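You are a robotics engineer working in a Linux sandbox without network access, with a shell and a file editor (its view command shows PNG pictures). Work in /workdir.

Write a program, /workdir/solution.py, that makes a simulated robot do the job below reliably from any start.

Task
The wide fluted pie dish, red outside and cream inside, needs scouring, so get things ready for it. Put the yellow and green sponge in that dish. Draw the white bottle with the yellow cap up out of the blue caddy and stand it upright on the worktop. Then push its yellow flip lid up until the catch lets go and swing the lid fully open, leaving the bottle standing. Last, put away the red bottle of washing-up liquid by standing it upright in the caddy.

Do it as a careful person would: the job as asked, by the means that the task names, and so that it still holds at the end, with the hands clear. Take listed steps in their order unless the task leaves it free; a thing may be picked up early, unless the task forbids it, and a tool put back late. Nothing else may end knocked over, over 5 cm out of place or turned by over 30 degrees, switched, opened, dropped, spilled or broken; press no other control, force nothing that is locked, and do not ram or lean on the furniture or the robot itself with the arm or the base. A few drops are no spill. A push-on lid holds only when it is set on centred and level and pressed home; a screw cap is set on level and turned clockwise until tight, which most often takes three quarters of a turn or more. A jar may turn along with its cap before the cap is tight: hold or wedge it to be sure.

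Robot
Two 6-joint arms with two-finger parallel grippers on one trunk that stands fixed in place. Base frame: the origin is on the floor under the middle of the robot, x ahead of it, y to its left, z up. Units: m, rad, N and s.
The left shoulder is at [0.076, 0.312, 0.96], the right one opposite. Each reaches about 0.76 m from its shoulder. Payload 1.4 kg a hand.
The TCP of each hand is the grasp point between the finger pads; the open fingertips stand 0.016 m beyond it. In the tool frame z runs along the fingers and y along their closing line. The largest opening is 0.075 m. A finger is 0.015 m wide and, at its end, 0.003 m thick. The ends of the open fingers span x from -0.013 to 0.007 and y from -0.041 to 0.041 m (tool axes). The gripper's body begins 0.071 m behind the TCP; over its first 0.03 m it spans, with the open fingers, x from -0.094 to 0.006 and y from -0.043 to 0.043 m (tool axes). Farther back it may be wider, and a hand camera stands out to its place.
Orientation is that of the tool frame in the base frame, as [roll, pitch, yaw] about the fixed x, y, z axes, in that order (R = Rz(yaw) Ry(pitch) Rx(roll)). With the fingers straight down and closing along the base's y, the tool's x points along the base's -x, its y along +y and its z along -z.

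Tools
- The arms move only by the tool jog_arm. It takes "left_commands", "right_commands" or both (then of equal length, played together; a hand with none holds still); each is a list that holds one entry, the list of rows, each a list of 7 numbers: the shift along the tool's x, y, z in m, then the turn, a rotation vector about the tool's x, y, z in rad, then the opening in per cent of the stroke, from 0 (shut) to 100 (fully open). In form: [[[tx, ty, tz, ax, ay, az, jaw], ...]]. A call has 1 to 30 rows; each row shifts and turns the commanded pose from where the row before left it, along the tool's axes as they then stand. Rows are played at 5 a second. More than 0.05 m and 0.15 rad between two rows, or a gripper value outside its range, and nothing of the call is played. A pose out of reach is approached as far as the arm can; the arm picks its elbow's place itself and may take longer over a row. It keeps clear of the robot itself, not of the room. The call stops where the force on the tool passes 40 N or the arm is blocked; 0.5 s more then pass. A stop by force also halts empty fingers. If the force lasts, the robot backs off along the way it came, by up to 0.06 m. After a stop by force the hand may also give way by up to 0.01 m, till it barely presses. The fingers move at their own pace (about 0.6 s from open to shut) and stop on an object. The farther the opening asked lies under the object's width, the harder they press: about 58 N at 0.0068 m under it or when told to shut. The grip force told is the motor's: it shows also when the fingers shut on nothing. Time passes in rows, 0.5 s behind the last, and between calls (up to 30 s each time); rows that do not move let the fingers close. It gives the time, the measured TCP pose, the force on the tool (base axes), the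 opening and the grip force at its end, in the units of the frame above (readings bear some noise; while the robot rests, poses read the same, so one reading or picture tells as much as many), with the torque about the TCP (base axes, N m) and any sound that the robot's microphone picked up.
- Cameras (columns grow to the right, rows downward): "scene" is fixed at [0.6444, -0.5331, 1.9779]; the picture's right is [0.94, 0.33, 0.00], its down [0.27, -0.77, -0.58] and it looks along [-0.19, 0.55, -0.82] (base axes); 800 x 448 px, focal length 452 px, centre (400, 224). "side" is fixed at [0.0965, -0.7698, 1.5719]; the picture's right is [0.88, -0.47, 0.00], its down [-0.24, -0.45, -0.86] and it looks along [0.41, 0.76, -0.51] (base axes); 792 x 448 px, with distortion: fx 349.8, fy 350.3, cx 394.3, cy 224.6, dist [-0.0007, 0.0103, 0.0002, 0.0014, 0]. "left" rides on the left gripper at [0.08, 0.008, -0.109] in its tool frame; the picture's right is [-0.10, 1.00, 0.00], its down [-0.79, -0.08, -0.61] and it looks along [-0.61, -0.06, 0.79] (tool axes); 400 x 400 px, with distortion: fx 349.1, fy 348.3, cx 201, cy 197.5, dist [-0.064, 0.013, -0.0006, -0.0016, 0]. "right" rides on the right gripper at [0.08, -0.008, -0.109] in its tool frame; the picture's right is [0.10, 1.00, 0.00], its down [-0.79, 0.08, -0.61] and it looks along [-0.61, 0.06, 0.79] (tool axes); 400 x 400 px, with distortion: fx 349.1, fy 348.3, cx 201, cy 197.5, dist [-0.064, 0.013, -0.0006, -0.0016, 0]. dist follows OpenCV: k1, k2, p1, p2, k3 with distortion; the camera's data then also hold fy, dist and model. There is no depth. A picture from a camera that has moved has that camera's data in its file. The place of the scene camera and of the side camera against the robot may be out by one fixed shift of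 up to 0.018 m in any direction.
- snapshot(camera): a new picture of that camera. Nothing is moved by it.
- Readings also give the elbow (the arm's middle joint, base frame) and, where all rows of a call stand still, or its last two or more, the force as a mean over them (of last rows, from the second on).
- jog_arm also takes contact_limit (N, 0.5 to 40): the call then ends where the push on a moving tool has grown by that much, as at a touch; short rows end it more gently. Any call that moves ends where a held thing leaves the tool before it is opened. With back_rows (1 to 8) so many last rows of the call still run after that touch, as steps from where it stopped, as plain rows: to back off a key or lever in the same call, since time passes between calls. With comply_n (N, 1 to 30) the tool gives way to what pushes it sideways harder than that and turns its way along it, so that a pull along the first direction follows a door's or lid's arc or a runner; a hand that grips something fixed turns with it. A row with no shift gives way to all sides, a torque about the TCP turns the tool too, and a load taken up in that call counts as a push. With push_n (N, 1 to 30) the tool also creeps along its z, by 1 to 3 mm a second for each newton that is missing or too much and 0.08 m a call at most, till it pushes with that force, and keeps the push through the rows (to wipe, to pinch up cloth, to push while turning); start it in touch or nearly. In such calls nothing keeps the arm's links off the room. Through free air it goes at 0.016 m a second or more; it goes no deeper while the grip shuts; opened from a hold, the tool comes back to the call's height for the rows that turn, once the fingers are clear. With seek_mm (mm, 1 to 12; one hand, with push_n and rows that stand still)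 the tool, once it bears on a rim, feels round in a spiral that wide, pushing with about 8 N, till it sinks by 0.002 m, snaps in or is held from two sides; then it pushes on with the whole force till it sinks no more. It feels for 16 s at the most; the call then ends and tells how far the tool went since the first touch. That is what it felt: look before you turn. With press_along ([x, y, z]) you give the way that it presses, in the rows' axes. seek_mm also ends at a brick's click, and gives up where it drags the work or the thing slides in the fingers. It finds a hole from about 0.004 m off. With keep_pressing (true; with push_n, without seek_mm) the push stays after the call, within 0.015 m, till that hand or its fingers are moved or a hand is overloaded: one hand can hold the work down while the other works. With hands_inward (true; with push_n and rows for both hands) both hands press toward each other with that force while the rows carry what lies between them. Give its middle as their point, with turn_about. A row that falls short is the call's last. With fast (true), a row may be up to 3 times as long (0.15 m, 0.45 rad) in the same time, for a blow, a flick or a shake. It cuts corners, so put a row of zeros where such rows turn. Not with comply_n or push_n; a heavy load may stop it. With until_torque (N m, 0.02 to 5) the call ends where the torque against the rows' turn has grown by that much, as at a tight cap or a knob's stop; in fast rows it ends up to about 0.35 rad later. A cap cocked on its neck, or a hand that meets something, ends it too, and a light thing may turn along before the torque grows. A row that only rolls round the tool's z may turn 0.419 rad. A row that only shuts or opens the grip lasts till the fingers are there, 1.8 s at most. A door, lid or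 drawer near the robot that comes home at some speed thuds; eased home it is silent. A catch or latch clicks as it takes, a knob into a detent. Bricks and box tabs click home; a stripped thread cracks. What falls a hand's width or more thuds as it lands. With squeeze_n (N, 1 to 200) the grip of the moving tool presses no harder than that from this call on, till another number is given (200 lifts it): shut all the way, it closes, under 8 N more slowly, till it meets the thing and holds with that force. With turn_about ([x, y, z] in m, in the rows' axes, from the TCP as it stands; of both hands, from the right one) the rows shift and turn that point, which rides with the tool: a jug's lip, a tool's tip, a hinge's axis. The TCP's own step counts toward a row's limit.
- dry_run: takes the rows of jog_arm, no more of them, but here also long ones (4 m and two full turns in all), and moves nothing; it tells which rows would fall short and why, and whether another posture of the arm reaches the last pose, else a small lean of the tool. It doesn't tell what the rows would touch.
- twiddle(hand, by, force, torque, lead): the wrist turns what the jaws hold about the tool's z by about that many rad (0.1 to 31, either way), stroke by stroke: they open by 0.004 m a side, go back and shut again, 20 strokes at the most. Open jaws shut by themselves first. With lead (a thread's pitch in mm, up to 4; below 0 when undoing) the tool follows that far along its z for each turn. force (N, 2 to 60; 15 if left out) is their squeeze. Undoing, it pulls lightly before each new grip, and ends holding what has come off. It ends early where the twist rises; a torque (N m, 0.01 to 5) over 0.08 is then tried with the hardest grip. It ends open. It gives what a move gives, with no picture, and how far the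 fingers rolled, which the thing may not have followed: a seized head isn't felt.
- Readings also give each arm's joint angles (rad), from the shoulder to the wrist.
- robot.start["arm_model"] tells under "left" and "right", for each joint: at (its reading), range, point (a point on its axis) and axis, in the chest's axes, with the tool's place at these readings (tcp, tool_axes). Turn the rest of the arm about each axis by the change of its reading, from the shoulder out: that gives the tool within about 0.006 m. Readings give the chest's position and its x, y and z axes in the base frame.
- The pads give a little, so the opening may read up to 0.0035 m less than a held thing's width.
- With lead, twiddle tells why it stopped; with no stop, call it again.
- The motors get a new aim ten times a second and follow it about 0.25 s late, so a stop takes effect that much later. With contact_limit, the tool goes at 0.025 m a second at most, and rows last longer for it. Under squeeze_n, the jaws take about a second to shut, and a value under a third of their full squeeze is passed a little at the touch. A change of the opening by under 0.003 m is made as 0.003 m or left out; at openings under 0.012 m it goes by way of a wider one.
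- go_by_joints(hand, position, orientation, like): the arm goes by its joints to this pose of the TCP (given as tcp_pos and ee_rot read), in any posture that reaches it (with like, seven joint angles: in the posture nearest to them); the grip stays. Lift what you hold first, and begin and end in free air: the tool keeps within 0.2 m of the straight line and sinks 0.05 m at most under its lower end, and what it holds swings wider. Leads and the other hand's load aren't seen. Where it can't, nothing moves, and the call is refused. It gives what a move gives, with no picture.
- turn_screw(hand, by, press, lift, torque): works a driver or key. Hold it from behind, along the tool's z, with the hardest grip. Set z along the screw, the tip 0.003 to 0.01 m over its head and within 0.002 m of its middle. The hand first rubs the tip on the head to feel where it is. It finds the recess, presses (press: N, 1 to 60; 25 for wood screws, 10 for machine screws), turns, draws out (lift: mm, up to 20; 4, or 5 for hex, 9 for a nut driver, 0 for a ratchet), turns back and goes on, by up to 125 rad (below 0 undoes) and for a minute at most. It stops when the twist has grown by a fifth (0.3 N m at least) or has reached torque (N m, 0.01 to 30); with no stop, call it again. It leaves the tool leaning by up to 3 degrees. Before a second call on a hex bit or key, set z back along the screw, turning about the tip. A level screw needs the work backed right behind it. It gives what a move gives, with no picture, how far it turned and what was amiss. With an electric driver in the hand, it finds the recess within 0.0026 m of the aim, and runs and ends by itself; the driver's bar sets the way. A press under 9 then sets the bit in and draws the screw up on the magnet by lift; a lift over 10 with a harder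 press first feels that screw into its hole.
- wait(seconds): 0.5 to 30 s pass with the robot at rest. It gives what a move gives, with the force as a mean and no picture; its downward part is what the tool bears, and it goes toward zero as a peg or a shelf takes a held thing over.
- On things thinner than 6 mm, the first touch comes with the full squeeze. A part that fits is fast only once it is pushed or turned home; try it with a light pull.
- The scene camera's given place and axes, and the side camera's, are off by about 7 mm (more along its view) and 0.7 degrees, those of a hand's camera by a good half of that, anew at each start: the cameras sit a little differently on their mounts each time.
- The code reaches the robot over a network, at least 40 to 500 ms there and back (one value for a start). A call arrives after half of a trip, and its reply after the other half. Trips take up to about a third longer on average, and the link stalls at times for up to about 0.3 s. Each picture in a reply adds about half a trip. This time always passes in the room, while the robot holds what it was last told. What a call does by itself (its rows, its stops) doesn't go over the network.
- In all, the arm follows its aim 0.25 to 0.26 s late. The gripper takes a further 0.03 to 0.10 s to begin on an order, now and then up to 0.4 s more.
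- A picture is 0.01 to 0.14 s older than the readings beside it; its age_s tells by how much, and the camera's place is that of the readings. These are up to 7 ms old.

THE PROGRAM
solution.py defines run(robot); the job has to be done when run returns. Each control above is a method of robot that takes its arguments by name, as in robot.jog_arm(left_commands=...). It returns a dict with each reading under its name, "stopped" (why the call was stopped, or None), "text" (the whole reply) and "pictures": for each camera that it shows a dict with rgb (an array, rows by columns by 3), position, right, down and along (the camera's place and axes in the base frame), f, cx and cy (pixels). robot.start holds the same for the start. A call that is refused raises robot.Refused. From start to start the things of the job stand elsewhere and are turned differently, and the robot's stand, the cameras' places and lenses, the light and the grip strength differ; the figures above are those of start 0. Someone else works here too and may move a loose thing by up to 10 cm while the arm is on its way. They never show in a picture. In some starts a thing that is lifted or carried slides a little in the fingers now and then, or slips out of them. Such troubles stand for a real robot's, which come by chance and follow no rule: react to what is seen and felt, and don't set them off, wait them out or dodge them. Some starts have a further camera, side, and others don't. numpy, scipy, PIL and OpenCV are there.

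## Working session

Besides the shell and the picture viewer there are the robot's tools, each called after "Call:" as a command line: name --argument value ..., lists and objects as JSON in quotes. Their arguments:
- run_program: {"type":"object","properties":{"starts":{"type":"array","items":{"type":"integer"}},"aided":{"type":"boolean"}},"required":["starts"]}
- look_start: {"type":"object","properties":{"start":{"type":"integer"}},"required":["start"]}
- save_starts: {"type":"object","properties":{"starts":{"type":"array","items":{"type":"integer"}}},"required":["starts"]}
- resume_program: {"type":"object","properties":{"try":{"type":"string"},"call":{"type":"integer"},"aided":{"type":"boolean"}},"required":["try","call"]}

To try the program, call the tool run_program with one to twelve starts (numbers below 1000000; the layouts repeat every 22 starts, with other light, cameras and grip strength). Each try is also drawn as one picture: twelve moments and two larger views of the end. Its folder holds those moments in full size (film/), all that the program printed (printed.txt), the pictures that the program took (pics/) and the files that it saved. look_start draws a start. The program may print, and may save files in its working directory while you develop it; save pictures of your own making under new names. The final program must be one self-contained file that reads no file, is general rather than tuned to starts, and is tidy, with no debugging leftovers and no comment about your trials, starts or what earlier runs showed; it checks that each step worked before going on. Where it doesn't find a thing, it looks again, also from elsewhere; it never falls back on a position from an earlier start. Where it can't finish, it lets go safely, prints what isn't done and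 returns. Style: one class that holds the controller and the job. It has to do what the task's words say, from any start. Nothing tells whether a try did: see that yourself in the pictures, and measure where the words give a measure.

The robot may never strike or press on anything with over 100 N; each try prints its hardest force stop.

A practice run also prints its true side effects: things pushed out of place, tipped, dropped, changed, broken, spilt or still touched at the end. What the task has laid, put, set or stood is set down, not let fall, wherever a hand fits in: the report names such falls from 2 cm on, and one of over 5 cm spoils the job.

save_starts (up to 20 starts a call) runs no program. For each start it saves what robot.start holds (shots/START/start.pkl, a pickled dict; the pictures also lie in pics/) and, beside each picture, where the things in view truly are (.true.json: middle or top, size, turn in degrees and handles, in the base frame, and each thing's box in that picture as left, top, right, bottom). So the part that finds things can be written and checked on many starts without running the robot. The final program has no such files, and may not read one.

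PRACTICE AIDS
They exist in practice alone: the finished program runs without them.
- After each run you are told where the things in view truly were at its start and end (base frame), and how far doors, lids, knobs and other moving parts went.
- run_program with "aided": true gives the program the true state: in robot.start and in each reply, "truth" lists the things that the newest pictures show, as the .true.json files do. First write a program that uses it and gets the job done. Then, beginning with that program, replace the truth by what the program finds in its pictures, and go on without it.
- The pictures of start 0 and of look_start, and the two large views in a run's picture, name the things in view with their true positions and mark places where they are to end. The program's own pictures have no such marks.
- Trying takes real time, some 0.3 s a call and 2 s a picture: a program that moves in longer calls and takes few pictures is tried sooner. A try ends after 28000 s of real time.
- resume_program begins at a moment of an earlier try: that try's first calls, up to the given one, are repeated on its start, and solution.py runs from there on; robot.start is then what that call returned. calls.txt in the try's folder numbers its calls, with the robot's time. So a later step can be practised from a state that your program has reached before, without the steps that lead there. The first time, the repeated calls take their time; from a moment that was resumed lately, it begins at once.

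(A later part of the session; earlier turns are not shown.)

Call:
run_program --starts '[34,6,8,9,10,11,13,15]' --aided true

```text
start 34: the program ran to its end; ended at 123 s after 49 calls; force stops 0; side effects: none; picture: runs/022_start34/film.png
truly, at the start (base frame, m): sponge middle [0.441, -0.105, 0.939]; pie dish middle [0.652, -0.14, 0.945], turned -174.0 degrees; cream cleaner middle [0.505, 0.15, 1.03], turned -90.0 degrees; main worktop top [0.74, -0.16, 0.923], turned -90.0 degrees; cream cleaner flip lid middle [0.505, 0.15, 1.137], turned to -0.0 degrees (shut 0.0, open 150.0); washing-up liquid middle [0.454, -0.269, 1.035], turned 164.0 degrees; carry caddy middle [0.564, 0.24, 1.028], turned -90.0 degrees; grey-blue bowl middle [0.514, -0.55, 0.965], turned -90.0 degrees
truly, at the end (base frame, m): sponge middle [0.456, -0.11, 0.956]; pie dish middle [0.652, -0.14, 0.945], turned -174.0 degrees; cream cleaner middle [0.505, 0.15, 1.03], turned -90.0 degrees; main worktop top [0.74, -0.16, 0.923], turned -90.0 degrees; cream cleaner flip lid middle [0.505, 0.15, 1.137], turned to -0.0 degrees (shut 0.0, open 150.0); washing-up liquid middle [0.454, -0.269, 1.035], turned 164.0 degrees; carry caddy middle [0.564, 0.24, 1.028], turned -90.0 degrees
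truly, parts that move: cream cleaner flip lid turns from 0 (shut) to 150 (open) degrees: -0 at the start, -0 to -0 on the way, -0 at the end; cutlery drawer slides from 0 (shut) to 420 (open) mm: 0 at the start, 0 to 0 on the way, 0 at the end; front lid clip turns from 0 (shut) to 90 (open) degrees: 0 at the start, 0 to 0 on the way, 0 at the end
,-1,-3) 0.3d aim=(2,1,2) w=0.0 gap=74.6
[35] sight R sponge (0.554,-0.100,0.930,154) reach 0.06 lean [3.5 1.7] sup 0.44  offset (108,64,7) vs true (98,10,-10) 1
Trouble: the sponge is not where it was expected
[36] 91.2 R jaws (0.075,) gap=74.6 force=0.1 e=(-0,-1,-3)
[37] 93.9 R recover>let_go>line p=(369,-83,1122) hp=-10,54 e=(-0,2,-1) 0.3d aim=(1,1,-0) w=0.0 gap=74.6
[38] 99.0 R recover>let_go>park>travel>swing p=(277,-299,1176) hp=0,30 e=(-3,1,-4) 0.3d aim=(-2,-1,-2) w=0.0 gap=74.6
[39] 100.5 L jaws (0.075,) gap=74.9 force=0.1 e=(-2,-2,6)
[40] survey  unsure [] w(0.474,0.125,0.927,-90)(-31,-25) r(0.446,-0.299,0.923,337)(-8,-30) c(0.561,0.220,0.923,-91)(-3,-20) d(0.652,-0.177,0.923,-90)(0,-37) s(0.447,-0.167,0.923,169)(-9,-57)
      TRUE d(0.652,-0.140,0.923,-174) c(0.564,0.240,0.923,-90) w(0.505,0.150,0.927,-90) r(0.454,-0.269,0.923,164) s(0.456,-0.110,0.940,153) tilts [] lid -0.0
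Next: put the sponge in the dish
  plan (('sponge', 'right', 'dish'),) [ 1.048  0.864 -0.023  0.018 -0.    -0.007  0.18   0.033 -0.032] margin 22 cost 1.15
[41] 105.9 R pick_up>close_in>travel>swing p=(419,-83,1028) hp=-12,49 e=(4,4,5) 1.4d aim=(1,2,-3) w=0.0 gap=74.6
[42] sight R sponge (0.508,-0.083,0.920,162) reach 0.06 lean [-0.1  0.7] sup 0.20  offset (45,63,7) vs true (52,27,-20) 9
Trouble: the right camera does not show the sponge where it should be
[43] 108.6 R jaws (0.075,) gap=74.6 force=0.0 e=(4,4,5)
[44] 111.4 R recover>let_go>line p=(356,-72,1093) hp=-12,49 e=(-1,2,1) 0.3d aim=(-1,-1,7) w=0.0 gap=74.6
[45] 114.9 R recover>let_go>park>travel>swing p=(276,-299,1180) hp=0,29 e=(-4,1,0) 1.1d aim=(0,-1,-2) w=0.0 gap=74.6
[46] 116.4 L jaws (0.075,) gap=74.9 force=0.0 e=(-2,-1,6)
[47] survey  unsure [] w(0.512,0.105,0.927,-90)(7,-45) r(0.446,-0.300,0.923,342)(-8,-31) c(0.561,0.220,0.923,-91)(-3,-20) d(0.653,-0.177,0.923,-90)(1,-37) s(0.445,-0.164,0.923,168)(-11,-54)
      TRUE d(0.652,-0.140,0.923,-174) c(0.564,0.240,0.923,-90) w(0.505,0.150,0.927,-90) r(0.454,-0.269,0.923,164) s(0.456,-0.110,0.940,153) tilts [] lid -0.0
Next: put the sponge in the dish
  plan (('sponge', 'right', 'dish'),) [-0.35   0.913 -0.013  0.015 -0.    -0.009  0.244  0.031 -0.01 ] margin 22 cost 1.12
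[48] 121.8 R pick_up>close_in>travel>swing p=(420,-85,1026) hp=-12,52 e=(1,1,-0) 0.4d aim=(1,2,-1) w=0.0 gap=74.6
[49] sight R sponge (0.558,-0.112,0.940,154) reach 0.06 lean [5.  2.3] sup 0.40  offset (114,53,17) vs true (102,-2,0) 1
Trouble: the sponge is not where it was expected
too many troubles

start 6: the program ran to its end; ended at 241 s after 117 calls; force stops 0; side effects: washing up liquid is still touched; picture: runs/022_start6/film.png
truly, at the start (base frame, m): sponge middle [0.411, -0.125, 0.939]; pie dish middle [0.742, -0.341, 0.945], turned -94.0 degrees; cream cleaner middle [0.541, 0.103, 1.03], turned -90.0 degrees; main worktop top [0.74, -0.16, 0.923], turned -90.0 degrees; cream cleaner flip lid middle [0.541, 0.103, 1.137], turned to -0.0 degrees (shut 0.0, open 150.0); washing-up liquid middle [0.508, -0.249, 1.035], turned 34.0 degrees; carry caddy middle [0.6, 0.193, 1.028], turned -90.0 degrees; cutlery drawer middle [0.575, 0.399, 0.718], slid to 0.0 (shut 0.0, open 0.42); grey-blue bowl middle [0.55, -0.597, 0.965], turned -90.0 degrees
truly, at the end (base frame, m): sponge middle [0.726, -0.318, 0.946]; pie dish middle [0.742, -0.341, 0.945], turned -95.0 degrees; cream cleaner middle [0.437, -0.098, 1.026], turned -55.0 degrees; main worktop top [0.74, -0.16, 0.923], turned -90.0 degrees; cream cleaner flip lid middle [0.469, -0.075, 1.137], turned to 150.0 degrees (shut 0.0, open 150.0); washing-up liquid middle [0.508, 0.076, 1.097], turned 77.0 degrees; carry caddy middle [0.599, 0.193, 1.028], turned -90.0 degrees; clear clip box middle [0.86, 0.153, 0.969], turned -90.0 degrees
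truly, parts that move: cream cleaner flip lid turns from 0 (shut) to 150 (open) degrees: -0 at the start, -0 to 150 on the way, 150 at the end; cutlery drawer slides from 0 (shut) to 420 (open) mm: 0 at the start, 0 to 0 on the way, 0 at the end; front lid clip turns from 0 (shut) to 90 (open) degrees: 0 at the start, 0 to 0 on the way, 0 at the end; right lid clip turns from 0 (shut) to 90 (open) degrees: 0 at the start, 0 to 0 on the way, 0 at the end; kitchen scale tare button slides from 0 (shut) to 2 (open) mm: -0 at the start, -0 to -0 on the way, -0 at the end; back lid clip turns from 0 (shut) to 90 (open) degrees: 0 at the start, 0 to 0 on the way, 0 at the end; left lid clip turns from 0 (shut) to 90 (open) degrees: 0 at the start, 0 to 0 on the way, 0 at the end
tle (0.502,-0.251,0.942,25) reach 0.025 lean [-2.2  0.3] sup 0.92  offset (-0,7,19) vs true (-6,-2,19) -9
[106] 221.8 R pick_up>close_in>line p=(503,-251,1139) hp=-16,10 e=(1,-0,1) 0.3d aim=(3,2,1) w=0.0 gap=75.0
[107] 223.5 R jaws (0, 200) gap=29.6 force=59.9 e=(1,-0,2)
[108] 225.6 R pick_up>line p=(504,-254,1160) hp=-16,11 e=(1,-3,-3) 0.5d aim=(3,2,48) w=0.0 gap=29.6
[109] 227.1 R pick_up>line p=(501,-251,1184) hp=-16,10 e=(-1,-0,1) 0.4d aim=(3,3,45) w=4.8 gap=29.6
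  follow off 4 offset (1,3,19)
[110] survey [] unsure ['red bottle'] w(0.430,-0.106,0.923,-54)(-7,-8) r(0.500,-0.255,0.923,25)(-7,-4) c(0.594,0.190,0.923,-90)(-6,-3) d(0.730,-0.347,0.923,-90)(-12,-6) s(0.718,-0.320,0.931,2)(-8,-2)
      TRUE d(0.742,-0.341,0.923,-95) c(0.600,0.193,0.923,-90) w(0.437,-0.098,0.923,-55) r(0.507,-0.251,0.965,34) s(0.726,-0.318,0.930,178) tilts [('pestl', 60)] lid 150.0
  replan (('red bottle', 'right', 'caddy'),) [-2.024 -0.105  0.     0.     0.106 -0.063  0.175  0.     0.44 ] margin 26 cost 0.63
[111] 233.8 R set_down>travel>swing p=(499,79,1303) hp=26,0 e=(-3,6,6) 0.9d aim=(-9,-9,53) w=5.8 gap=29.6
  follow off 7 offset (1,-4,19)
[112] survey [] unsure ['red bottle'] w(0.430,-0.106,0.923,-54)(-7,-8) r(0.529,0.098,0.923,67)(12,9) c(0.594,0.190,0.923,-90)(-6,-3) d(0.730,-0.347,0.923,-90)(-12,-6) s(0.718,-0.320,0.931,2)(-8,-2)
      TRUE d(0.742,-0.341,0.923,-95) c(0.600,0.193,0.923,-90) w(0.437,-0.098,0.923,-55) r(0.517,0.089,1.074,76) s(0.726,-0.318,0.930,178) tilts [('washi', 9), ('pestl', 60)] lid 150.0
  !!stopped 113 stopped in row 2 (right hand): the arm was blocked; the commanded pose is now the measured one
[114] 237.3 R set_down>settle p=(504,86,1208) hp=25,15 e=(-1,2,-36) 6.3d aim=(1,-2,36) w=5.8 gap=29.6
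Trouble: the right arm stopped: stopped in row 2 (right hand): the arm was blocked; the commanded pose is now the measured one
[115] 238.6 L jaws (0.075,) gap=74.9 force=0.1 e=(-4,2,5)
[115] 238.6 R recover>line p=(504,86,1207) hp=25,15 e=(-1,1,-37) 6.5d aim=(1,-1,37) w=5.8 gap=29.6
Trouble: a pose is out of reach of the right arm
[116] 240.0 L jaws (0.075,) gap=74.9 force=0.2 e=(-4,2,5)
[116] 240.0 R recover>line p=(504,86,1207) hp=25,15 e=(-1,1,-37) 6.5d aim=(1,-1,37) w=5.8 gap=29.6
Trouble: a pose is out of reach of the right arm
[117] 241.3 L jaws (0.075,) gap=74.9 force=0.0 e=(-4,2,5)
[117] 241.3 R recover>line p=(504,86,1207) hp=25,15 e=(-1,1,-37) 6.5d aim=(1,-1,37) w=5.8 gap=29.6
Trouble: a pose is out of reach of the right arm
too many troubles

start 8: the program ran to its end; ended at 284 s after 121 calls; force stops 0; side effects: none; picture: runs/022_start8/film.png
truly, at the start (base frame, m): sponge middle [0.438, -0.108, 0.939]; pie dish middle [0.666, -0.339, 0.945], turned -97.0 degrees; cream cleaner middle [0.541, 0.075, 1.03], turned -90.0 degrees; main worktop top [0.74, -0.21, 0.923], turned -90.0 degrees; cream cleaner flip lid middle [0.541, 0.075, 1.137], turned to -0.0 degrees (shut 0.0, open 150.0); washing-up liquid middle [0.427, -0.231, 1.035], turned 68.0 degrees; carry caddy middle [0.6, 0.165, 1.028], turned -90.0 degrees; cutlery drawer middle [0.575, 0.349, 0.718], slid to 0.0 (shut 0.0, open 0.42); grey-blue bowl middle [0.55, -0.625, 0.965], turned -90.0 degrees
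truly, at the end (base frame, m): sponge middle [0.663, -0.336, 0.946]; pie dish middle [0.666, -0.339, 0.945], turned -97.0 degrees; cream cleaner middle [0.438, -0.115, 1.026], turned -61.0 degrees; main worktop top [0.74, -0.21, 0.923], turned -90.0 degrees; cream cleaner flip lid middle [0.472, -0.096, 1.137], turned to 150.0 degrees (shut 0.0, open 150.0); washing-up liquid middle [0.543, 0.074, 1.039], turned 78.0 degrees; carry caddy middle [0.6, 0.165, 1.028], turned -90.0 degrees
truly, parts that move: cream cleaner flip lid turns from 0 (shut) to 150 (open) degrees: -0 at the start, -0 to 150 on the way, 150 at the end; cutlery drawer slides from 0 (shut) to 420 (open) mm: 0 at the start, 0 to 0 on the way, 0 at the end; front lid clip turns from 0 (shut) to 90 (open) degrees: 0 at the start, 0 to 0 on the way, 0 at the end; left lid clip turns from 0 (shut) to 90 (open) degrees: 0 at the start, 0 to 0 on the way, 0 at the end
438,-0.115,0.923,-61) r(0.436,-0.362,0.969,81) s(0.663,-0.336,0.930,-173) tilts [('washi', 1)] lid 150.0
  replan (('red bottle', 'right', 'caddy'),) [ 0.449  0.197  0.     0.     0.099 -0.063  0.157  0.     0.174] margin 30 cost 0.41
[109] 259.4 R set_down>travel>swing p=(508,65,1277) hp=11,-0 e=(-6,-3,3) 0.9d aim=(-4,-6,57) w=4.7 gap=29.1
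  follow off 10 offset (11,-1,-4)
[110] survey ['red bottle'] unsure ['red bottle'] w(0.442,-0.112,0.923,-60)(4,3) r(0.528,0.074,0.923,78)(17,2) c(0.605,0.172,0.923,-90)(5,7) d(0.673,-0.339,0.923,-90)(7,-0) s(0.668,-0.335,0.931,7)(5,1)
      TRUE d(0.666,-0.339,0.923,-97) c(0.600,0.165,0.923,-90) w(0.438,-0.115,0.923,-61) r(0.511,0.072,1.075,78) s(0.663,-0.336,0.930,-173) tilts [('washi', 10)] lid 150.0
  replan (('red bottle', 'right', 'caddy'),) [ 1.303  0.084  0.     0.     0.099 -0.063  0.171  0.     0.176] margin 30 cost 0.41
[111] 263.4 R set_down>travel>swing p=(524,64,1279) hp=10,-1 e=(2,-3,5) 0.7d aim=(-6,-6,50) w=4.8 gap=29.3
  follow off 6 offset (6,-1,-4)
[112] survey [] unsure ['red bottle'] w(0.442,-0.112,0.923,-60)(4,3) r(0.552,0.070,0.923,78)(24,1) c(0.605,0.172,0.923,-90)(5,7) d(0.673,-0.339,0.923,-90)(7,-0) s(0.668,-0.335,0.931,7)(5,1)
      TRUE d(0.666,-0.339,0.923,-97) c(0.600,0.165,0.923,-90) w(0.438,-0.115,0.923,-61) r(0.528,0.069,1.077,77) s(0.663,-0.336,0.930,-173) tilts [('washi', 11)] lid 150.0
[113] 265.4 R set_down>settle p=(523,68,1271) hp=11,-0 e=(1,2,-3) 0.5d aim=(-11,-8,56) w=4.9 gap=29.3
[114] 267.7 R set_down>line p=(533,70,1214) hp=11,4 e=(1,2,-9) 1.3d aim=(-6,-10,64) w=4.9 gap=29.3
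[115] 270.6 R set_down>line p=(550,71,1141) hp=11,8 e=(1,-0,-5) 0.9d aim=(3,0,47) w=4.9 gap=29.3
[116] 273.2 R set_down>line p=(558,70,1124) hp=10,6 e=(4,-2,20) 3.1d aim=(0,3,0) w=4.9 gap=29.1
[117] 275.1 R set_down>line p=(555,74,1123) hp=11,9 e=(1,2,-1) 0.6d aim=(-0,3,-1) w=4.9 gap=29.1
[118] 276.5 R jaws (0.075,) gap=75.0 force=0.0 e=(1,3,-1)
[119] 278.9 R set_down>let_go>line p=(468,56,1139) hp=10,9 e=(2,1,0) 0.3d aim=(-3,-1,0) w=0.0 gap=75.0
[120] 283.6 R set_down>let_go>park>travel>swing p=(276,-298,1182) hp=0,30 e=(-4,2,2) 0.4d aim=(2,-2,-5) w=0.0 gap=75.0
[121] survey  unsure [] w(0.442,-0.112,0.923,-60)(4,3) r(0.546,0.078,0.927,99)(3,4) c(0.605,0.172,0.923,-90)(5,7) d(0.674,-0.339,0.923,-90)(8,0) s(0.668,-0.335,0.931,7)(5,1)
      TRUE d(0.666,-0.339,0.923,-97) c(0.600,0.165,0.923,-90) w(0.438,-0.115,0.923,-61) r(0.543,0.074,0.927,78) s(0.663,-0.336,0.930,-173) tilts [] lid 150.0
The job is done.

start 9: the program ran to its end; ended at 209 s after 100 calls; force stops 0; side effects: none; picture: runs/022_start9/film.png
truly, at the start (base frame, m): sponge middle [0.432, -0.074, 0.939]; pie dish middle [0.669, -0.247, 0.945], turned 93.0 degrees; cream cleaner middle [0.489, 0.15, 1.03], turned -90.0 degrees; main worktop top [0.74, -0.16, 0.923], turned -90.0 degrees; cream cleaner flip lid middle [0.489, 0.15, 1.137], turned to -0.0 degrees (shut 0.0, open 150.0); washing-up liquid middle [0.471, -0.319, 1.035], turned 81.0 degrees; carry caddy middle [0.548, 0.24, 1.028], turned -90.0 degrees; grey-blue bowl middle [0.498, -0.55, 0.965], turned -90.0 degrees; left crockery cupboard door middle [0.409, -0.176, 0.462], turned to 0.0 degrees (shut 0.0, open 100.0)
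truly, at the end (base frame, m): sponge middle [0.657, -0.229, 0.946]; pie dish middle [0.669, -0.247, 0.945], turned 92.0 degrees; cream cleaner middle [0.464, -0.105, 1.026], turned -52.0 degrees; main worktop top [0.74, -0.16, 0.923], turned -90.0 degrees; cream cleaner flip lid middle [0.496, -0.081, 1.137], turned to 150.0 degrees (shut 0.0, open 150.0); washing-up liquid middle [0.495, 0.133, 1.039], turned 115.0 degrees; carry caddy middle [0.549, 0.239, 1.028], turned -90.0 degrees; grey-blue bowl middle [0.498, -0.55, 0.965], turned -90.0 degrees
truly, parts that move: cream cleaner flip lid turns from 0 (shut) to 150 (open) degrees: -0 at the start, -0 to 150 on the way, 150 at the end; left crockery cupboard door turns from 0 (shut) to 100 (open) degrees: 0 at the start, 0 to 0 on the way, 0 at the end; cutlery drawer slides from 0 (shut) to 420 (open) mm: 0 at the start, 0 to 0 on the way, 0 at the end; front lid clip turns from 0 (shut) to 90 (open) degrees: 0 at the start, 0 to 0 on the way, 0 at the end; right lid clip turns from 0 (shut) to 90 (open) degrees: 0 at the start, 0 to 0 on the way, 0 at the end; kitchen scale tare button slides from 0 (shut) to 2 (open) mm: -0 at the start, -0 to -0 on the way, -0 at the end; left lid clip turns from 0 (shut) to 90 (open) degrees: 0 at the start, 0 to 0 on the way, 0 at the end; back lid clip turns from 0 (shut) to 90 (open) degrees: 0 at the start, 0 to 0 on the way, 0 at the end
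E d(0.669,-0.247,0.923,92) c(0.548,0.240,0.923,-90) w(0.464,-0.105,0.923,-52) r(0.470,-0.317,0.969,81) s(0.657,-0.229,0.930,156) tilts [('washi', 1)] lid 150.0
  replan (('red bottle', 'right', 'caddy'),) [-0.468 -0.087  0.     0.     0.103 -0.065  0.175  0.     0.345] margin 27 cost 0.52
[89] 185.3 R set_down>travel>swing p=(466,137,1278) hp=20,-1 e=(0,2,3) 1.3d aim=(-8,-11,53) w=4.8 gap=26.7
  follow off 33 offset (68,-8,-3)
[90] survey ['red bottle'] unsure ['red bottle'] w(0.446,-0.084,0.923,-51)(-18,21) r(0.430,0.160,0.923,-74)(-13,19) c(0.524,0.266,0.923,-90)(-24,26) d(0.651,-0.227,0.923,-90)(-18,20) s(0.636,-0.208,0.931,-22)(-21,21)
      TRUE d(0.669,-0.247,0.923,92) c(0.548,0.240,0.923,-90) w(0.464,-0.105,0.923,-52) r(0.443,0.141,1.071,104) s(0.657,-0.229,0.930,156) tilts [('washi', 8)] lid 150.0
  replan (('red bottle', 'right', 'caddy'),) [ 1.691 -0.14   0.     0.     0.11  -0.065  0.175  0.     0.556] margin 23 cost 0.71
[91] 190.2 R set_down>travel>swing p=(502,128,1274) hp=31,-1 e=(2,-2,-1) 0.6d aim=(-9,-10,65) w=4.7 gap=25.9
  follow off 7 offset (66,-1,-3)
[92] survey [] unsure ['red bottle'] w(0.446,-0.084,0.923,-51)(-18,21) r(0.465,0.146,0.923,-63)(-14,20) c(0.524,0.266,0.923,-90)(-24,26) d(0.651,-0.227,0.923,-90)(-18,20) s(0.636,-0.208,0.931,-22)(-21,21)
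      TRUE d(0.669,-0.247,0.923,92) c(0.548,0.240,0.923,-90) w(0.464,-0.105,0.923,-52) r(0.479,0.126,1.066,114) s(0.657,-0.229,0.930,156) tilts [('washi', 9)] lid 150.0
[93] 193.3 R set_down>line p=(511,138,1218) hp=31,3 e=(2,2,-6) 0.6d aim=(-7,-11,70) w=4.7 gap=25.9
[94] 196.2 R set_down>line p=(524,143,1150) hp=32,7 e=(-0,-1,3) 0.5d aim=(1,-1,53) w=4.7 gap=25.9
[95] 198.8 R set_down>line p=(532,147,1131) hp=32,5 e=(2,-1,26) 4.0d aim=(1,1,5) w=4.7 gap=25.9
[96] 200.8 R set_down>line p=(530,149,1129) hp=31,9 e=(0,1,-2) 0.4d aim=(-1,0,3) w=4.7 gap=25.9
[97] 202.4 R jaws (0.075,) gap=74.7 force=0.0 e=(-2,4,1)
[98] 204.8 R set_down>let_go>line p=(455,101,1140) hp=32,10 e=(2,-0,-6) 0.7d aim=(-3,-1,6) w=0.0 gap=74.7
[99] 209.2 R set_down>let_go>park>travel>swing p=(281,-301,1182) hp=-0,30 e=(1,-1,2) 0.5d aim=(-4,1,-2) w=0.0 gap=74.7
[100] survey  unsure [] w(0.446,-0.084,0.923,-51)(-18,21) r(0.473,0.156,0.927,-64)(-22,23) c(0.526,0.264,0.923,-89)(-23,25) d(0.648,-0.228,0.923,-90)(-21,19) s(0.636,-0.208,0.931,-22)(-21,21)
      TRUE d(0.669,-0.247,0.923,92) c(0.549,0.239,0.923,-90) w(0.464,-0.105,0.923,-52) r(0.495,0.133,0.927,115) s(0.657,-0.229,0.930,156) tilts [] lid 150.0
The job is done.

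start 10: the program ran to its end; ended at 272 s after 117 calls; force stops 0; side effects: none; picture: runs/022_start10/film.png
truly, at the start (base frame, m): sponge middle [0.479, -0.108, 0.939]; pie dish middle [0.713, -0.224, 0.945], turned 17.0 degrees; cream cleaner middle [0.541, 0.127, 1.03], turned -90.0 degrees; main worktop top [0.74, -0.16, 0.923], turned -90.0 degrees; cream cleaner flip lid middle [0.541, 0.127, 1.137], turned to -0.0 degrees (shut 0.0, open 150.0); washing-up liquid middle [0.432, -0.241, 1.035], turned -61.0 degrees; carry caddy middle [0.6, 0.217, 1.028], turned -90.0 degrees; grey-blue bowl middle [0.55, -0.573, 0.965], turned -90.0 degrees; cutlery drawer middle [0.575, 0.399, 0.718], slid to 0.0 (shut 0.0, open 0.42)
truly, at the end (base frame, m): sponge middle [0.713, -0.234, 0.946]; pie dish middle [0.713, -0.224, 0.945], turned 17.0 degrees; cream cleaner middle [0.454, -0.19, 1.026], turned -78.0 degrees; main worktop top [0.74, -0.16, 0.923], turned -90.0 degrees; cream cleaner flip lid middle [0.493, -0.182, 1.137], turned to 150.0 degrees (shut 0.0, open 150.0); washing-up liquid middle [0.539, 0.114, 1.039], turned 50.0 degrees; carry caddy middle [0.6, 0.217, 1.028], turned -90.0 degrees; grey-blue bowl middle [0.55, -0.573, 0.965], turned -90.0 degrees
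truly, parts that move: cream cleaner flip lid turns from 0 (shut) to 150 (open) degrees: -0 at the start, -0 to 150 on the way, 150 at the end; cutlery drawer slides from 0 (shut) to 420 (open) mm: 0 at the start, 0 to 0 on the way, 0 at the end; front lid clip turns from 0 (shut) to 90 (open) degrees: 0 at the start, 0 to 0 on the way, 0 at the end; left lid clip turns from 0 (shut) to 90 (open) degrees: 0 at the start, 0 to 0 on the way, 0 at the end; right lid clip turns from 0 (shut) to 90 (open) degrees: 0 at the start, 0 to 0 on the way, 0 at the end; back lid clip turns from 0 (shut) to 90 (open) degrees: 0 at the start, 0 to 0 on the way, 0 at the end
0.8] sup 0.52  offset (21,9,-5) vs true (4,-3,-5) 25
[103] 240.9 R pick_up>close_in>line p=(609,-49,1114) hp=-9,11 e=(-0,1,0) 0.5d aim=(2,-0,-5) w=0.0 gap=74.8
[104] 242.6 R jaws (0, 200) gap=30.2 force=57.7 e=(0,0,-0)
[105] 244.7 R pick_up>line p=(608,-52,1137) hp=-10,11 e=(-1,-2,-2) 0.6d aim=(3,-1,47) w=0.0 gap=30.2
[106] 246.2 R pick_up>line p=(608,-48,1162) hp=-9,10 e=(-1,1,3) 0.4d aim=(0,2,44) w=5.3 gap=30.2
  follow off 2 offset (19,7,-5)
[107] survey [] unsure ['red bottle'] w(0.436,-0.202,0.923,-78)(-18,-12) r(0.589,-0.055,0.923,14)(-17,-9) c(0.585,0.206,0.923,-91)(-15,-11) d(0.700,-0.237,0.923,-90)(-13,-13) s(0.693,-0.244,0.931,5)(-20,-10)
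      TRUE d(0.713,-0.224,0.923,17) c(0.600,0.217,0.923,-90) w(0.454,-0.190,0.923,-78) r(0.606,-0.046,0.969,-13) s(0.713,-0.234,0.930,-174) tilts [] lid 150.0
  replan (('red bottle', 'right', 'caddy'),) [-0.898  0.049  0.     0.     0.102 -0.066  0.164  0.     0.932] margin 24 cost 0.63
[108] 252.7 R set_down>travel>swing p=(518,85,1274) hp=53,1 e=(-1,-1,1) 0.4d aim=(-7,-4,63) w=5.0 gap=30.2
  follow off 4 offset (21,3,-5)
[109] survey [] unsure ['red bottle'] w(0.436,-0.202,0.923,-78)(-18,-12) r(0.517,0.107,0.923,77)(-4,6) c(0.585,0.206,0.923,-91)(-15,-11) d(0.700,-0.237,0.923,-90)(-13,-13) s(0.693,-0.244,0.931,5)(-20,-10)
      TRUE d(0.713,-0.224,0.923,17) c(0.600,0.217,0.923,-90) w(0.454,-0.190,0.923,-78) r(0.521,0.101,1.076,50) s(0.713,-0.234,0.930,-174) tilts [('washi', 9)] lid 150.0
[110] 256.1 R set_down>line p=(527,97,1215) hp=53,5 e=(2,2,-7) 0.4d aim=(-10,-5,76) w=5.0 gap=30.2
[111] 258.8 R set_down>line p=(535,108,1145) hp=53,9 e=(0,0,1) 0.2d aim=(1,4,55) w=5.0 gap=30.2
[112] 261.5 R set_down>line p=(539,115,1121) hp=53,8 e=(2,3,18) 3.0d aim=(2,3,11) w=5.0 gap=29.9
[113] 263.4 R set_down>line p=(540,114,1120) hp=53,10 e=(2,3,-1) 0.4d aim=(1,2,-3) w=5.0 gap=29.9
[114] 265.6 R jaws (0.075,) gap=75.1 force=0.1 e=(2,2,-1)
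[115] 268.1 R set_down>let_go>line p=(486,43,1135) hp=54,11 e=(1,2,-3) 0.6d aim=(-1,-2,4) w=0.0 gap=75.1
[116] 272.0 R set_down>let_go>park>travel>swing p=(281,-303,1183) hp=-1,29 e=(1,-3,3) 1.0d aim=(-3,1,-4) w=0.0 gap=75.1
[117] survey  unsure [] w(0.436,-0.202,0.923,-78)(-18,-12) r(0.524,0.102,0.927,62)(-15,-12) c(0.585,0.206,0.923,-91)(-15,-11) d(0.691,-0.235,0.923,-90)(-22,-11) s(0.694,-0.244,0.931,8)(-19,-10)
      TRUE d(0.713,-0.224,0.923,17) c(0.600,0.217,0.923,-90) w(0.454,-0.190,0.923,-78) r(0.539,0.114,0.927,50) s(0.713,-0.234,0.930,-174) tilts [] lid 150.0
The job is done.

start 11: the program ran to its end; ended at 209 s after 99 calls; force stops 0; side effects: none; picture: runs/022_start11/film.png
truly, at the start (base frame, m): sponge middle [0.487, -0.106, 0.939]; pie dish middle [0.704, -0.288, 0.945], turned -80.0 degrees; cream cleaner middle [0.541, 0.085, 1.03], turned -90.0 degrees; main worktop top [0.74, -0.26, 0.923], turned -90.0 degrees; cream cleaner flip lid middle [0.541, 0.085, 1.137], turned to -0.0 degrees (shut 0.0, open 150.0); washing-up liquid middle [0.506, -0.329, 1.035], turned -106.0 degrees; carry caddy middle [0.6, 0.175, 1.028], turned -90.0 degrees; cutlery drawer middle [0.575, 0.299, 0.718], slid to 0.0 (shut 0.0, open 0.42); grey-blue bowl middle [0.55, -0.615, 0.965], turned -90.0 degrees; oven function knob middle [0.389, 0.687, 0.749], turned to 135.0 degrees (shut 0.0, open 315.0); left crockery cupboard door middle [0.409, -0.276, 0.462], turned to 0.0 degrees (shut 0.0, open 100.0)
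truly, at the end (base frame, m): sponge middle [0.706, -0.3, 0.946]; pie dish middle [0.704, -0.288, 0.945], turned -80.0 degrees; cream cleaner middle [0.418, -0.147, 1.026], turned -69.0 degrees; main worktop top [0.74, -0.26, 0.923], turned -90.0 degrees; cream cleaner flip lid middle [0.455, -0.133, 1.137], turned to 150.0 degrees (shut 0.0, open 150.0); washing-up liquid middle [0.539, 0.087, 1.039], turned -100.0 degrees; carry caddy middle [0.6, 0.175, 1.028], turned -90.0 degrees
truly, parts that move: cream cleaner flip lid turns from 0 (shut) to 150 (open) degrees: -0 at the start, -0 to 150 on the way, 150 at the end; cutlery drawer slides from 0 (shut) to 420 (open) mm: 0 at the start, 0 to 0 on the way, 0 at the end; oven function knob turns from 0 (shut) to 315 (open) degrees: 135 at the start, 135 to 135 on the way, 135 at the end; left crockery cupboard door turns from 0 (shut) to 100 (open) degrees: 0 at the start, 0 to 0 on the way, 0 at the end; front lid clip turns from 0 (shut) to 90 (open) degrees: 0 at the start, 0 to 0 on the way, 0 at the end; right lid clip turns from 0 (shut) to 90 (open) degrees: 0 at the start, 0 to 0 on the way, 0 at the end; left lid clip turns from 0 (shut) to 90 (open) degrees: 0 at the start, 0 to 0 on the way, 0 at the end; kitchen scale tare button slides from 0 (shut) to 2 (open) mm: -0 at the start, -0 to -0 on the way, -0 at the end
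 p=(513,-329,1119) hp=9,9 e=(-1,-1,0) 0.3d aim=(4,1,5) w=0.0 gap=75.0
[85] 178.1 R jaws (0, 200) gap=29.3 force=53.6 e=(0,-1,0)
[86] 180.1 R pick_up>line p=(514,-327,1142) hp=9,9 e=(0,0,-2) 0.3d aim=(2,1,60) w=0.0 gap=29.3
[87] 181.4 R pick_up>line p=(514,-327,1166) hp=9,9 e=(0,0,1) 0.5d aim=(3,1,53) w=4.9 gap=29.3
  follow off 1 offset (-3,-15,0)
[88] survey [] unsure ['red bottle'] w(0.432,-0.129,0.923,-69)(14,18) r(0.518,-0.313,0.923,-106)(11,16) c(0.615,0.198,0.923,-90)(15,23) d(0.723,-0.274,0.923,-90)(19,14) s(0.719,-0.284,0.931,-32)(13,16)
      TRUE d(0.704,-0.288,0.923,-80) c(0.600,0.175,0.923,-90) w(0.418,-0.147,0.923,-69) r(0.507,-0.329,0.967,-106) s(0.706,-0.300,0.930,148) tilts [('washi', 1)] lid 150.0
  replan (('red bottle', 'right', 'caddy'),) [-2.094 -0.14   0.     0.     0.099 -0.063  0.175  0.     0.242] margin 30 cost 0.43
[89] 189.4 R set_down>travel>swing p=(515,74,1284) hp=14,-1 e=(-1,-2,6) 0.4d aim=(-7,-8,52) w=5.4 gap=29.3
  follow off 3 offset (-5,-17,0)
[90] survey [] unsure ['red bottle'] w(0.432,-0.129,0.923,-69)(14,18) r(0.553,0.100,0.923,-101)(30,19) c(0.615,0.198,0.923,-90)(15,23) d(0.723,-0.274,0.923,-90)(19,14) s(0.719,-0.284,0.931,-32)(13,16)
      TRUE d(0.704,-0.288,0.923,-80) c(0.600,0.175,0.923,-90) w(0.418,-0.147,0.923,-69) r(0.523,0.081,1.079,-100) s(0.706,-0.300,0.930,148) tilts [('washi', 10)] lid 150.0
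[91] 191.4 R set_down>settle p=(517,76,1281) hp=14,-1 e=(1,0,3) 0.5d aim=(-11,-12,57) w=5.3 gap=29.3
[92] 193.6 R set_down>line p=(527,82,1221) hp=14,3 e=(-0,3,-6) 0.3d aim=(-6,-11,66) w=5.3 gap=29.3
[93] 196.3 R set_down>line p=(542,83,1153) hp=14,7 e=(-2,0,3) 0.7d aim=(2,-1,49) w=5.3 gap=29.3
[94] 198.9 R set_down>line p=(549,85,1127) hp=14,6 e=(-1,1,19) 3.1d aim=(3,0,8) w=5.3 gap=29.3
[95] 200.7 R set_down>line p=(548,85,1126) hp=14,9 e=(-2,1,-1) 0.5d aim=(2,-2,-7) w=5.3 gap=29.3
[96] 202.7 R jaws (0.075,) gap=74.8 force=0.1 e=(-2,2,-1)
[97] 204.9 R set_down>let_go>line p=(463,64,1134) hp=14,10 e=(0,1,-7) 0.9d aim=(-1,-3,5) w=0.0 gap=74.8
[98] 209.2 R set_down>let_go>park>travel>swing p=(280,-298,1176) hp=-0,30 e=(-0,2,-4) 0.3d aim=(-5,-2,-2) w=0.0 gap=74.8
[99] survey  unsure [] w(0.432,-0.129,0.923,-69)(14,18) r(0.553,0.107,0.927,-103)(14,20) c(0.615,0.198,0.923,-90)(15,23) d(0.713,-0.275,0.923,-90)(9,13) s(0.719,-0.284,0.931,-34)(13,16)
      TRUE d(0.704,-0.288,0.923,-80) c(0.600,0.175,0.923,-90) w(0.418,-0.147,0.923,-69) r(0.539,0.087,0.927,-100) s(0.706,-0.300,0.930,148) tilts [] lid 150.0
The job is done.

start 13: the program ran to its end; ended at 238 s after 125 calls; force stops 0; side effects: washing up liquid is still touched; picture: runs/022_start13/film.png
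truly, at the start (base frame, m): sponge middle [0.485, -0.076, 0.939]; pie dish middle [0.698, -0.294, 0.945], turned 81.0 degrees; cream cleaner middle [0.541, 0.107, 1.03], turned -90.0 degrees; main worktop top [0.74, -0.16, 0.923], turned -90.0 degrees; cream cleaner flip lid middle [0.541, 0.107, 1.137], turned to -0.0 degrees (shut 0.0, open 150.0); washing-up liquid middle [0.461, -0.272, 1.035], turned -152.0 degrees; carry caddy middle [0.6, 0.197, 1.028], turned -90.0 degrees; cutlery drawer middle [0.575, 0.399, 0.718], slid to 0.0 (shut 0.0, open 0.42); grey-blue bowl middle [0.55, -0.593, 0.965], turned -90.0 degrees
truly, at the end (base frame, m): sponge middle [0.696, -0.303, 0.946]; pie dish middle [0.698, -0.294, 0.945], turned 81.0 degrees; cream cleaner middle [0.462, -0.065, 1.026], turned -64.0 degrees; main worktop top [0.74, -0.16, 0.923], turned -90.0 degrees; cream cleaner flip lid middle [0.497, -0.047, 1.137], turned to 150.0 degrees (shut 0.0, open 150.0); washing-up liquid middle [0.507, 0.087, 1.088], turned -97.0 degrees; carry caddy middle [0.6, 0.197, 1.028], turned -90.0 degrees; clear clip box middle [0.86, 0.157, 0.969], turned -90.0 degrees
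truly, parts that move: cream cleaner flip lid turns from 0 (shut) to 150 (open) degrees: -0 at the start, -0 to 150 on the way, 150 at the end; cutlery drawer slides from 0 (shut) to 420 (open) mm: 0 at the start, 0 to 0 on the way, 0 at the end; front lid clip turns from 0 (shut) to 90 (open) degrees: 0 at the start, 0 to 0 on the way, 0 at the end; right lid clip turns from 0 (shut) to 90 (open) degrees: 0 at the start, 0 to 0 on the way, 0 at the end; back lid clip turns from 0 (shut) to 90 (open) degrees: 0 at the start, 0 to 0 on the way, 0 at the end; left lid clip turns from 0 (shut) to 90 (open) degrees: 0 at the start, 0 to 0 on the way, 0 at the end
.075,) gap=75.1 force=0.0 e=(-4,3,4)
[117] 224.6 R recover>line p=(526,100,1210) hp=22,9 e=(-2,-3,1) 0.5d aim=(0,-5,53) w=5.8 gap=28.1
  follow off 0 offset (10,4,17)
[118] survey ['white bottle'] unsure ['red bottle'] w(0.577,-0.082,0.923,-64)(115,-17) r(0.513,0.082,0.923,76)(-12,-11) c(0.603,0.180,0.923,-91)(3,-17) d(0.701,-0.317,0.923,-90)(3,-23) s(0.692,-0.325,0.931,17)(-4,-22)
      TRUE d(0.698,-0.294,0.923,81) c(0.600,0.197,0.923,-90) w(0.462,-0.065,0.923,-64) r(0.525,0.093,0.984,-98) s(0.696,-0.303,0.930,-164) tilts [('washi', 3), ('pestl', 60)] lid 150.0
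  replan (('red bottle', 'right', 'caddy'),) [-1.447 -0.01   0.     0.     0.102 -0.065  0.146  0.     0.416] margin 28 cost 0.52
[119] 229.2 R recover>set_down>travel>swing p=(521,70,1292) hp=24,-2 e=(0,-2,-2) 0.4d aim=(-9,-10,67) w=5.8 gap=28.1
  follow off 9 offset (1,2,17)
[120] survey ['red bottle', 'white bottle'] unsure ['red bottle'] w(0.460,-0.075,0.923,-64)(-2,-10) r(0.544,0.078,0.923,77)(10,0) c(0.603,0.180,0.923,-91)(3,-17) d(0.701,-0.317,0.923,-90)(3,-23) s(0.692,-0.325,0.931,17)(-4,-22)
      TRUE d(0.698,-0.294,0.923,81) c(0.600,0.197,0.923,-90) w(0.462,-0.065,0.923,-64) r(0.534,0.078,1.061,-96) s(0.696,-0.303,0.930,-164) tilts [('washi', 12), ('pestl', 60)] lid 150.0
  replan (('red bottle', 'right', 'caddy'),) [ 1.29  -0.126  0.     0.     0.073 -0.064  0.175  0.     0.385] margin 28 cost 0.58
[121] 233.6 R recover>set_down>travel>swing p=(508,99,1300) hp=23,-4 e=(-0,1,5) 1.0d aim=(-9,-13,59) w=5.8 gap=28.1
  follow off 2 offset (-0,1,17)
[122] survey [] unsure ['red bottle'] w(0.460,-0.075,0.923,-64)(-2,-10) r(0.540,0.113,0.923,76)(15,4) c(0.603,0.180,0.923,-91)(3,-17) d(0.701,-0.317,0.923,-90)(3,-23) s(0.692,-0.325,0.931,17)(-4,-22)
      TRUE d(0.698,-0.294,0.923,81) c(0.600,0.197,0.923,-90) w(0.462,-0.065,0.923,-64) r(0.525,0.109,1.067,-97) s(0.696,-0.303,0.930,-164) tilts [('washi', 15), ('pestl', 60)] lid 150.0
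  !!stopped 123 stopped in row 2 (right hand): the arm was blocked; the commanded pose is now the measured one
[124] 236.8 R recover>set_down>settle p=(511,103,1199) hp=22,12 e=(-1,2,-47) 8.3d aim=(1,-2,47) w=5.8 gap=28.1
Trouble: the right arm stopped: stopped in row 2 (right hand): the arm was blocked; the commanded pose is now the measured one
[125] 238.0 L jaws (0.075,) gap=75.1 force=0.0 e=(-4,2,4)
[125] 238.0 R recover>line p=(511,104,1198) hp=22,12 e=(-0,2,-47) 8.3d aim=(0,-2,47) w=5.8 gap=28.1
Trouble: a pose is out of reach of the right arm
too many troubles

start 15: the program ran to its end; ended at 241 s after 98 calls; force stops 0; side effects: none; picture: runs/022_start15/film.png
truly, at the start (base frame, m): sponge middle [0.41, -0.259, 0.939]; pie dish middle [0.638, -0.473, 0.945], turned -173.0 degrees; cream cleaner middle [0.488, -0.05, 1.03], turned -90.0 degrees; main worktop top [0.74, -0.36, 0.923], turned -90.0 degrees; cream cleaner flip lid middle [0.488, -0.05, 1.137], turned to -0.0 degrees (shut 0.0, open 150.0); washing-up liquid middle [0.432, -0.473, 1.035], turned -130.0 degrees; carry caddy middle [0.547, 0.04, 1.028], turned -90.0 degrees; cutlery drawer middle [0.575, 0.199, 0.718], slid to 0.0 (shut 0.0, open 0.42); grey-blue bowl middle [0.497, -0.75, 0.965], turned -90.0 degrees; left crockery cupboard door middle [0.409, -0.376, 0.462], turned to 0.0 degrees (shut 0.0, open 100.0)
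truly, at the end (base frame, m): sponge middle [0.643, -0.46, 0.946]; pie dish middle [0.638, -0.473, 0.945], turned -173.0 degrees; cream cleaner middle [0.418, -0.273, 1.026], turned -70.0 degrees; main worktop top [0.74, -0.36, 0.923], turned -90.0 degrees; cream cleaner flip lid middle [0.455, -0.26, 1.137], turned to 150.0 degrees (shut 0.0, open 150.0); washing-up liquid middle [0.488, -0.062, 1.039], turned -102.0 degrees; carry caddy middle [0.547, 0.04, 1.028], turned -90.0 degrees
truly, parts that move: cream cleaner flip lid turns from 0 (shut) to 150 (open) degrees: -0 at the start, -0 to 150 on the way, 150 at the end; cutlery drawer slides from 0 (shut) to 420 (open) mm: 0 at the start, 0 to 0 on the way, 0 at the end; left crockery cupboard door turns from 0 (shut) to 100 (open) degrees: 0 at the start, 0 to 0 on the way, 0 at the end; front lid clip turns from 0 (shut) to 90 (open) degrees: 0 at the start, 0 to 0 on the way, 0 at the end; right lid clip turns from 0 (shut) to 90 (open) degrees: 0 at the start, 0 to 0 on the way, 0 at the end; left lid clip turns from 0 (shut) to 90 (open) degrees: 0 at the start, 0 to 0 on the way, 0 at the end; back lid clip turns from 0 (shut) to 90 (open) degrees: 0 at the start, 0 to 0 on the way, 0 at the end
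] sup 0.90  offset (-23,-3,18) vs true (-3,-3,18) -1
[84] 205.8 R pick_up>close_in>line p=(430,-476,1136) hp=-23,13 e=(-0,1,-1) 0.5d aim=(2,-1,3) w=0.0 gap=75.0
[85] 207.9 R jaws (0, 200) gap=29.8 force=50.4 e=(1,0,1)
[86] 210.3 R pick_up>line p=(431,-477,1156) hp=-24,13 e=(1,-1,-6) 0.7d aim=(4,-1,56) w=0.0 gap=29.8
[87] 212.0 R pick_up>line p=(429,-476,1184) hp=-23,12 e=(-1,0,2) 0.5d aim=(4,-1,49) w=4.7 gap=29.8
  follow off 10 offset (-24,7,18)
[88] survey ['red bottle'] unsure ['red bottle'] w(0.436,-0.271,0.923,-72)(18,2) r(0.454,-0.482,0.923,49)(23,-10) c(0.565,0.045,0.923,-90)(18,5) d(0.667,-0.470,0.923,-90)(29,3) s(0.667,-0.455,0.931,-44)(24,5)
      TRUE d(0.638,-0.473,0.923,-173) c(0.547,0.040,0.923,-90) w(0.418,-0.273,0.923,-70) r(0.431,-0.472,0.967,-130) s(0.643,-0.460,0.930,140) tilts [('washi', 1)] lid 150.0
  replan (('red bottle', 'right', 'caddy'),) [ 0.458  0.026  0.     0.     0.099 -0.063  0.032  0.     0.078] margin 33 cost 0.32
[89] 220.8 R set_down>travel>swing p=(470,-48,1292) hp=6,11 e=(-3,-0,-0) 0.7d aim=(-1,-3,42) w=4.8 gap=29.8
  follow off 1 offset (-23,6,18)
[90] survey [] unsure ['red bottle'] w(0.436,-0.271,0.923,-72)(18,2) r(0.497,-0.054,0.923,78)(20,-2) c(0.565,0.045,0.923,-90)(18,5) d(0.667,-0.470,0.923,-90)(29,3) s(0.667,-0.455,0.931,-44)(24,5)
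      TRUE d(0.638,-0.473,0.923,-173) c(0.547,0.040,0.923,-90) w(0.418,-0.273,0.923,-70) r(0.477,-0.052,1.073,-101) s(0.643,-0.460,0.930,140) tilts [('washi', 5)] lid 150.0
[91] 224.4 R set_down>line p=(478,-45,1233) hp=5,12 e=(3,3,-9) 1.2d aim=(-3,-7,50) w=4.8 gap=29.8
[92] 227.2 R set_down>line p=(480,-46,1159) hp=5,13 e=(2,2,-7) 1.2d aim=(1,-4,49) w=4.8 gap=29.8
[93] 229.9 R set_down>line p=(482,-50,1144) hp=4,10 e=(3,-3,18) 3.0d aim=(0,2,6) w=4.8 gap=29.8
[94] 231.9 R set_down>line p=(480,-46,1143) hp=5,13 e=(0,1,-1) 0.3d aim=(0,3,3) w=4.8 gap=29.8
[95] 233.8 R jaws (0.075,) gap=74.7 force=0.1 e=(0,1,-1)
[96] 236.4 R set_down>let_go>line p=(392,-55,1163) hp=5,12 e=(-0,1,-0) 0.3d aim=(-1,-2,-2) w=0.0 gap=74.7
[97] 240.3 R set_down>let_go>park>travel>swing p=(279,-301,1182) hp=0,29 e=(-1,-1,2) 0.6d aim=(-1,0,-5) w=0.0 gap=74.7
[98] survey  unsure [] w(0.436,-0.272,0.923,-72)(18,1) r(0.505,-0.060,0.927,80)(17,2) c(0.565,0.045,0.923,-90)(18,5) d(0.667,-0.471,0.923,-90)(29,2) s(0.667,-0.456,0.931,-44)(24,4)
      TRUE d(0.638,-0.473,0.923,-173) c(0.547,0.040,0.923,-90) w(0.418,-0.273,0.923,-70) r(0.488,-0.062,0.927,-102) s(0.643,-0.460,0.930,140) tilts [] lid 150.0
The job is done.
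```

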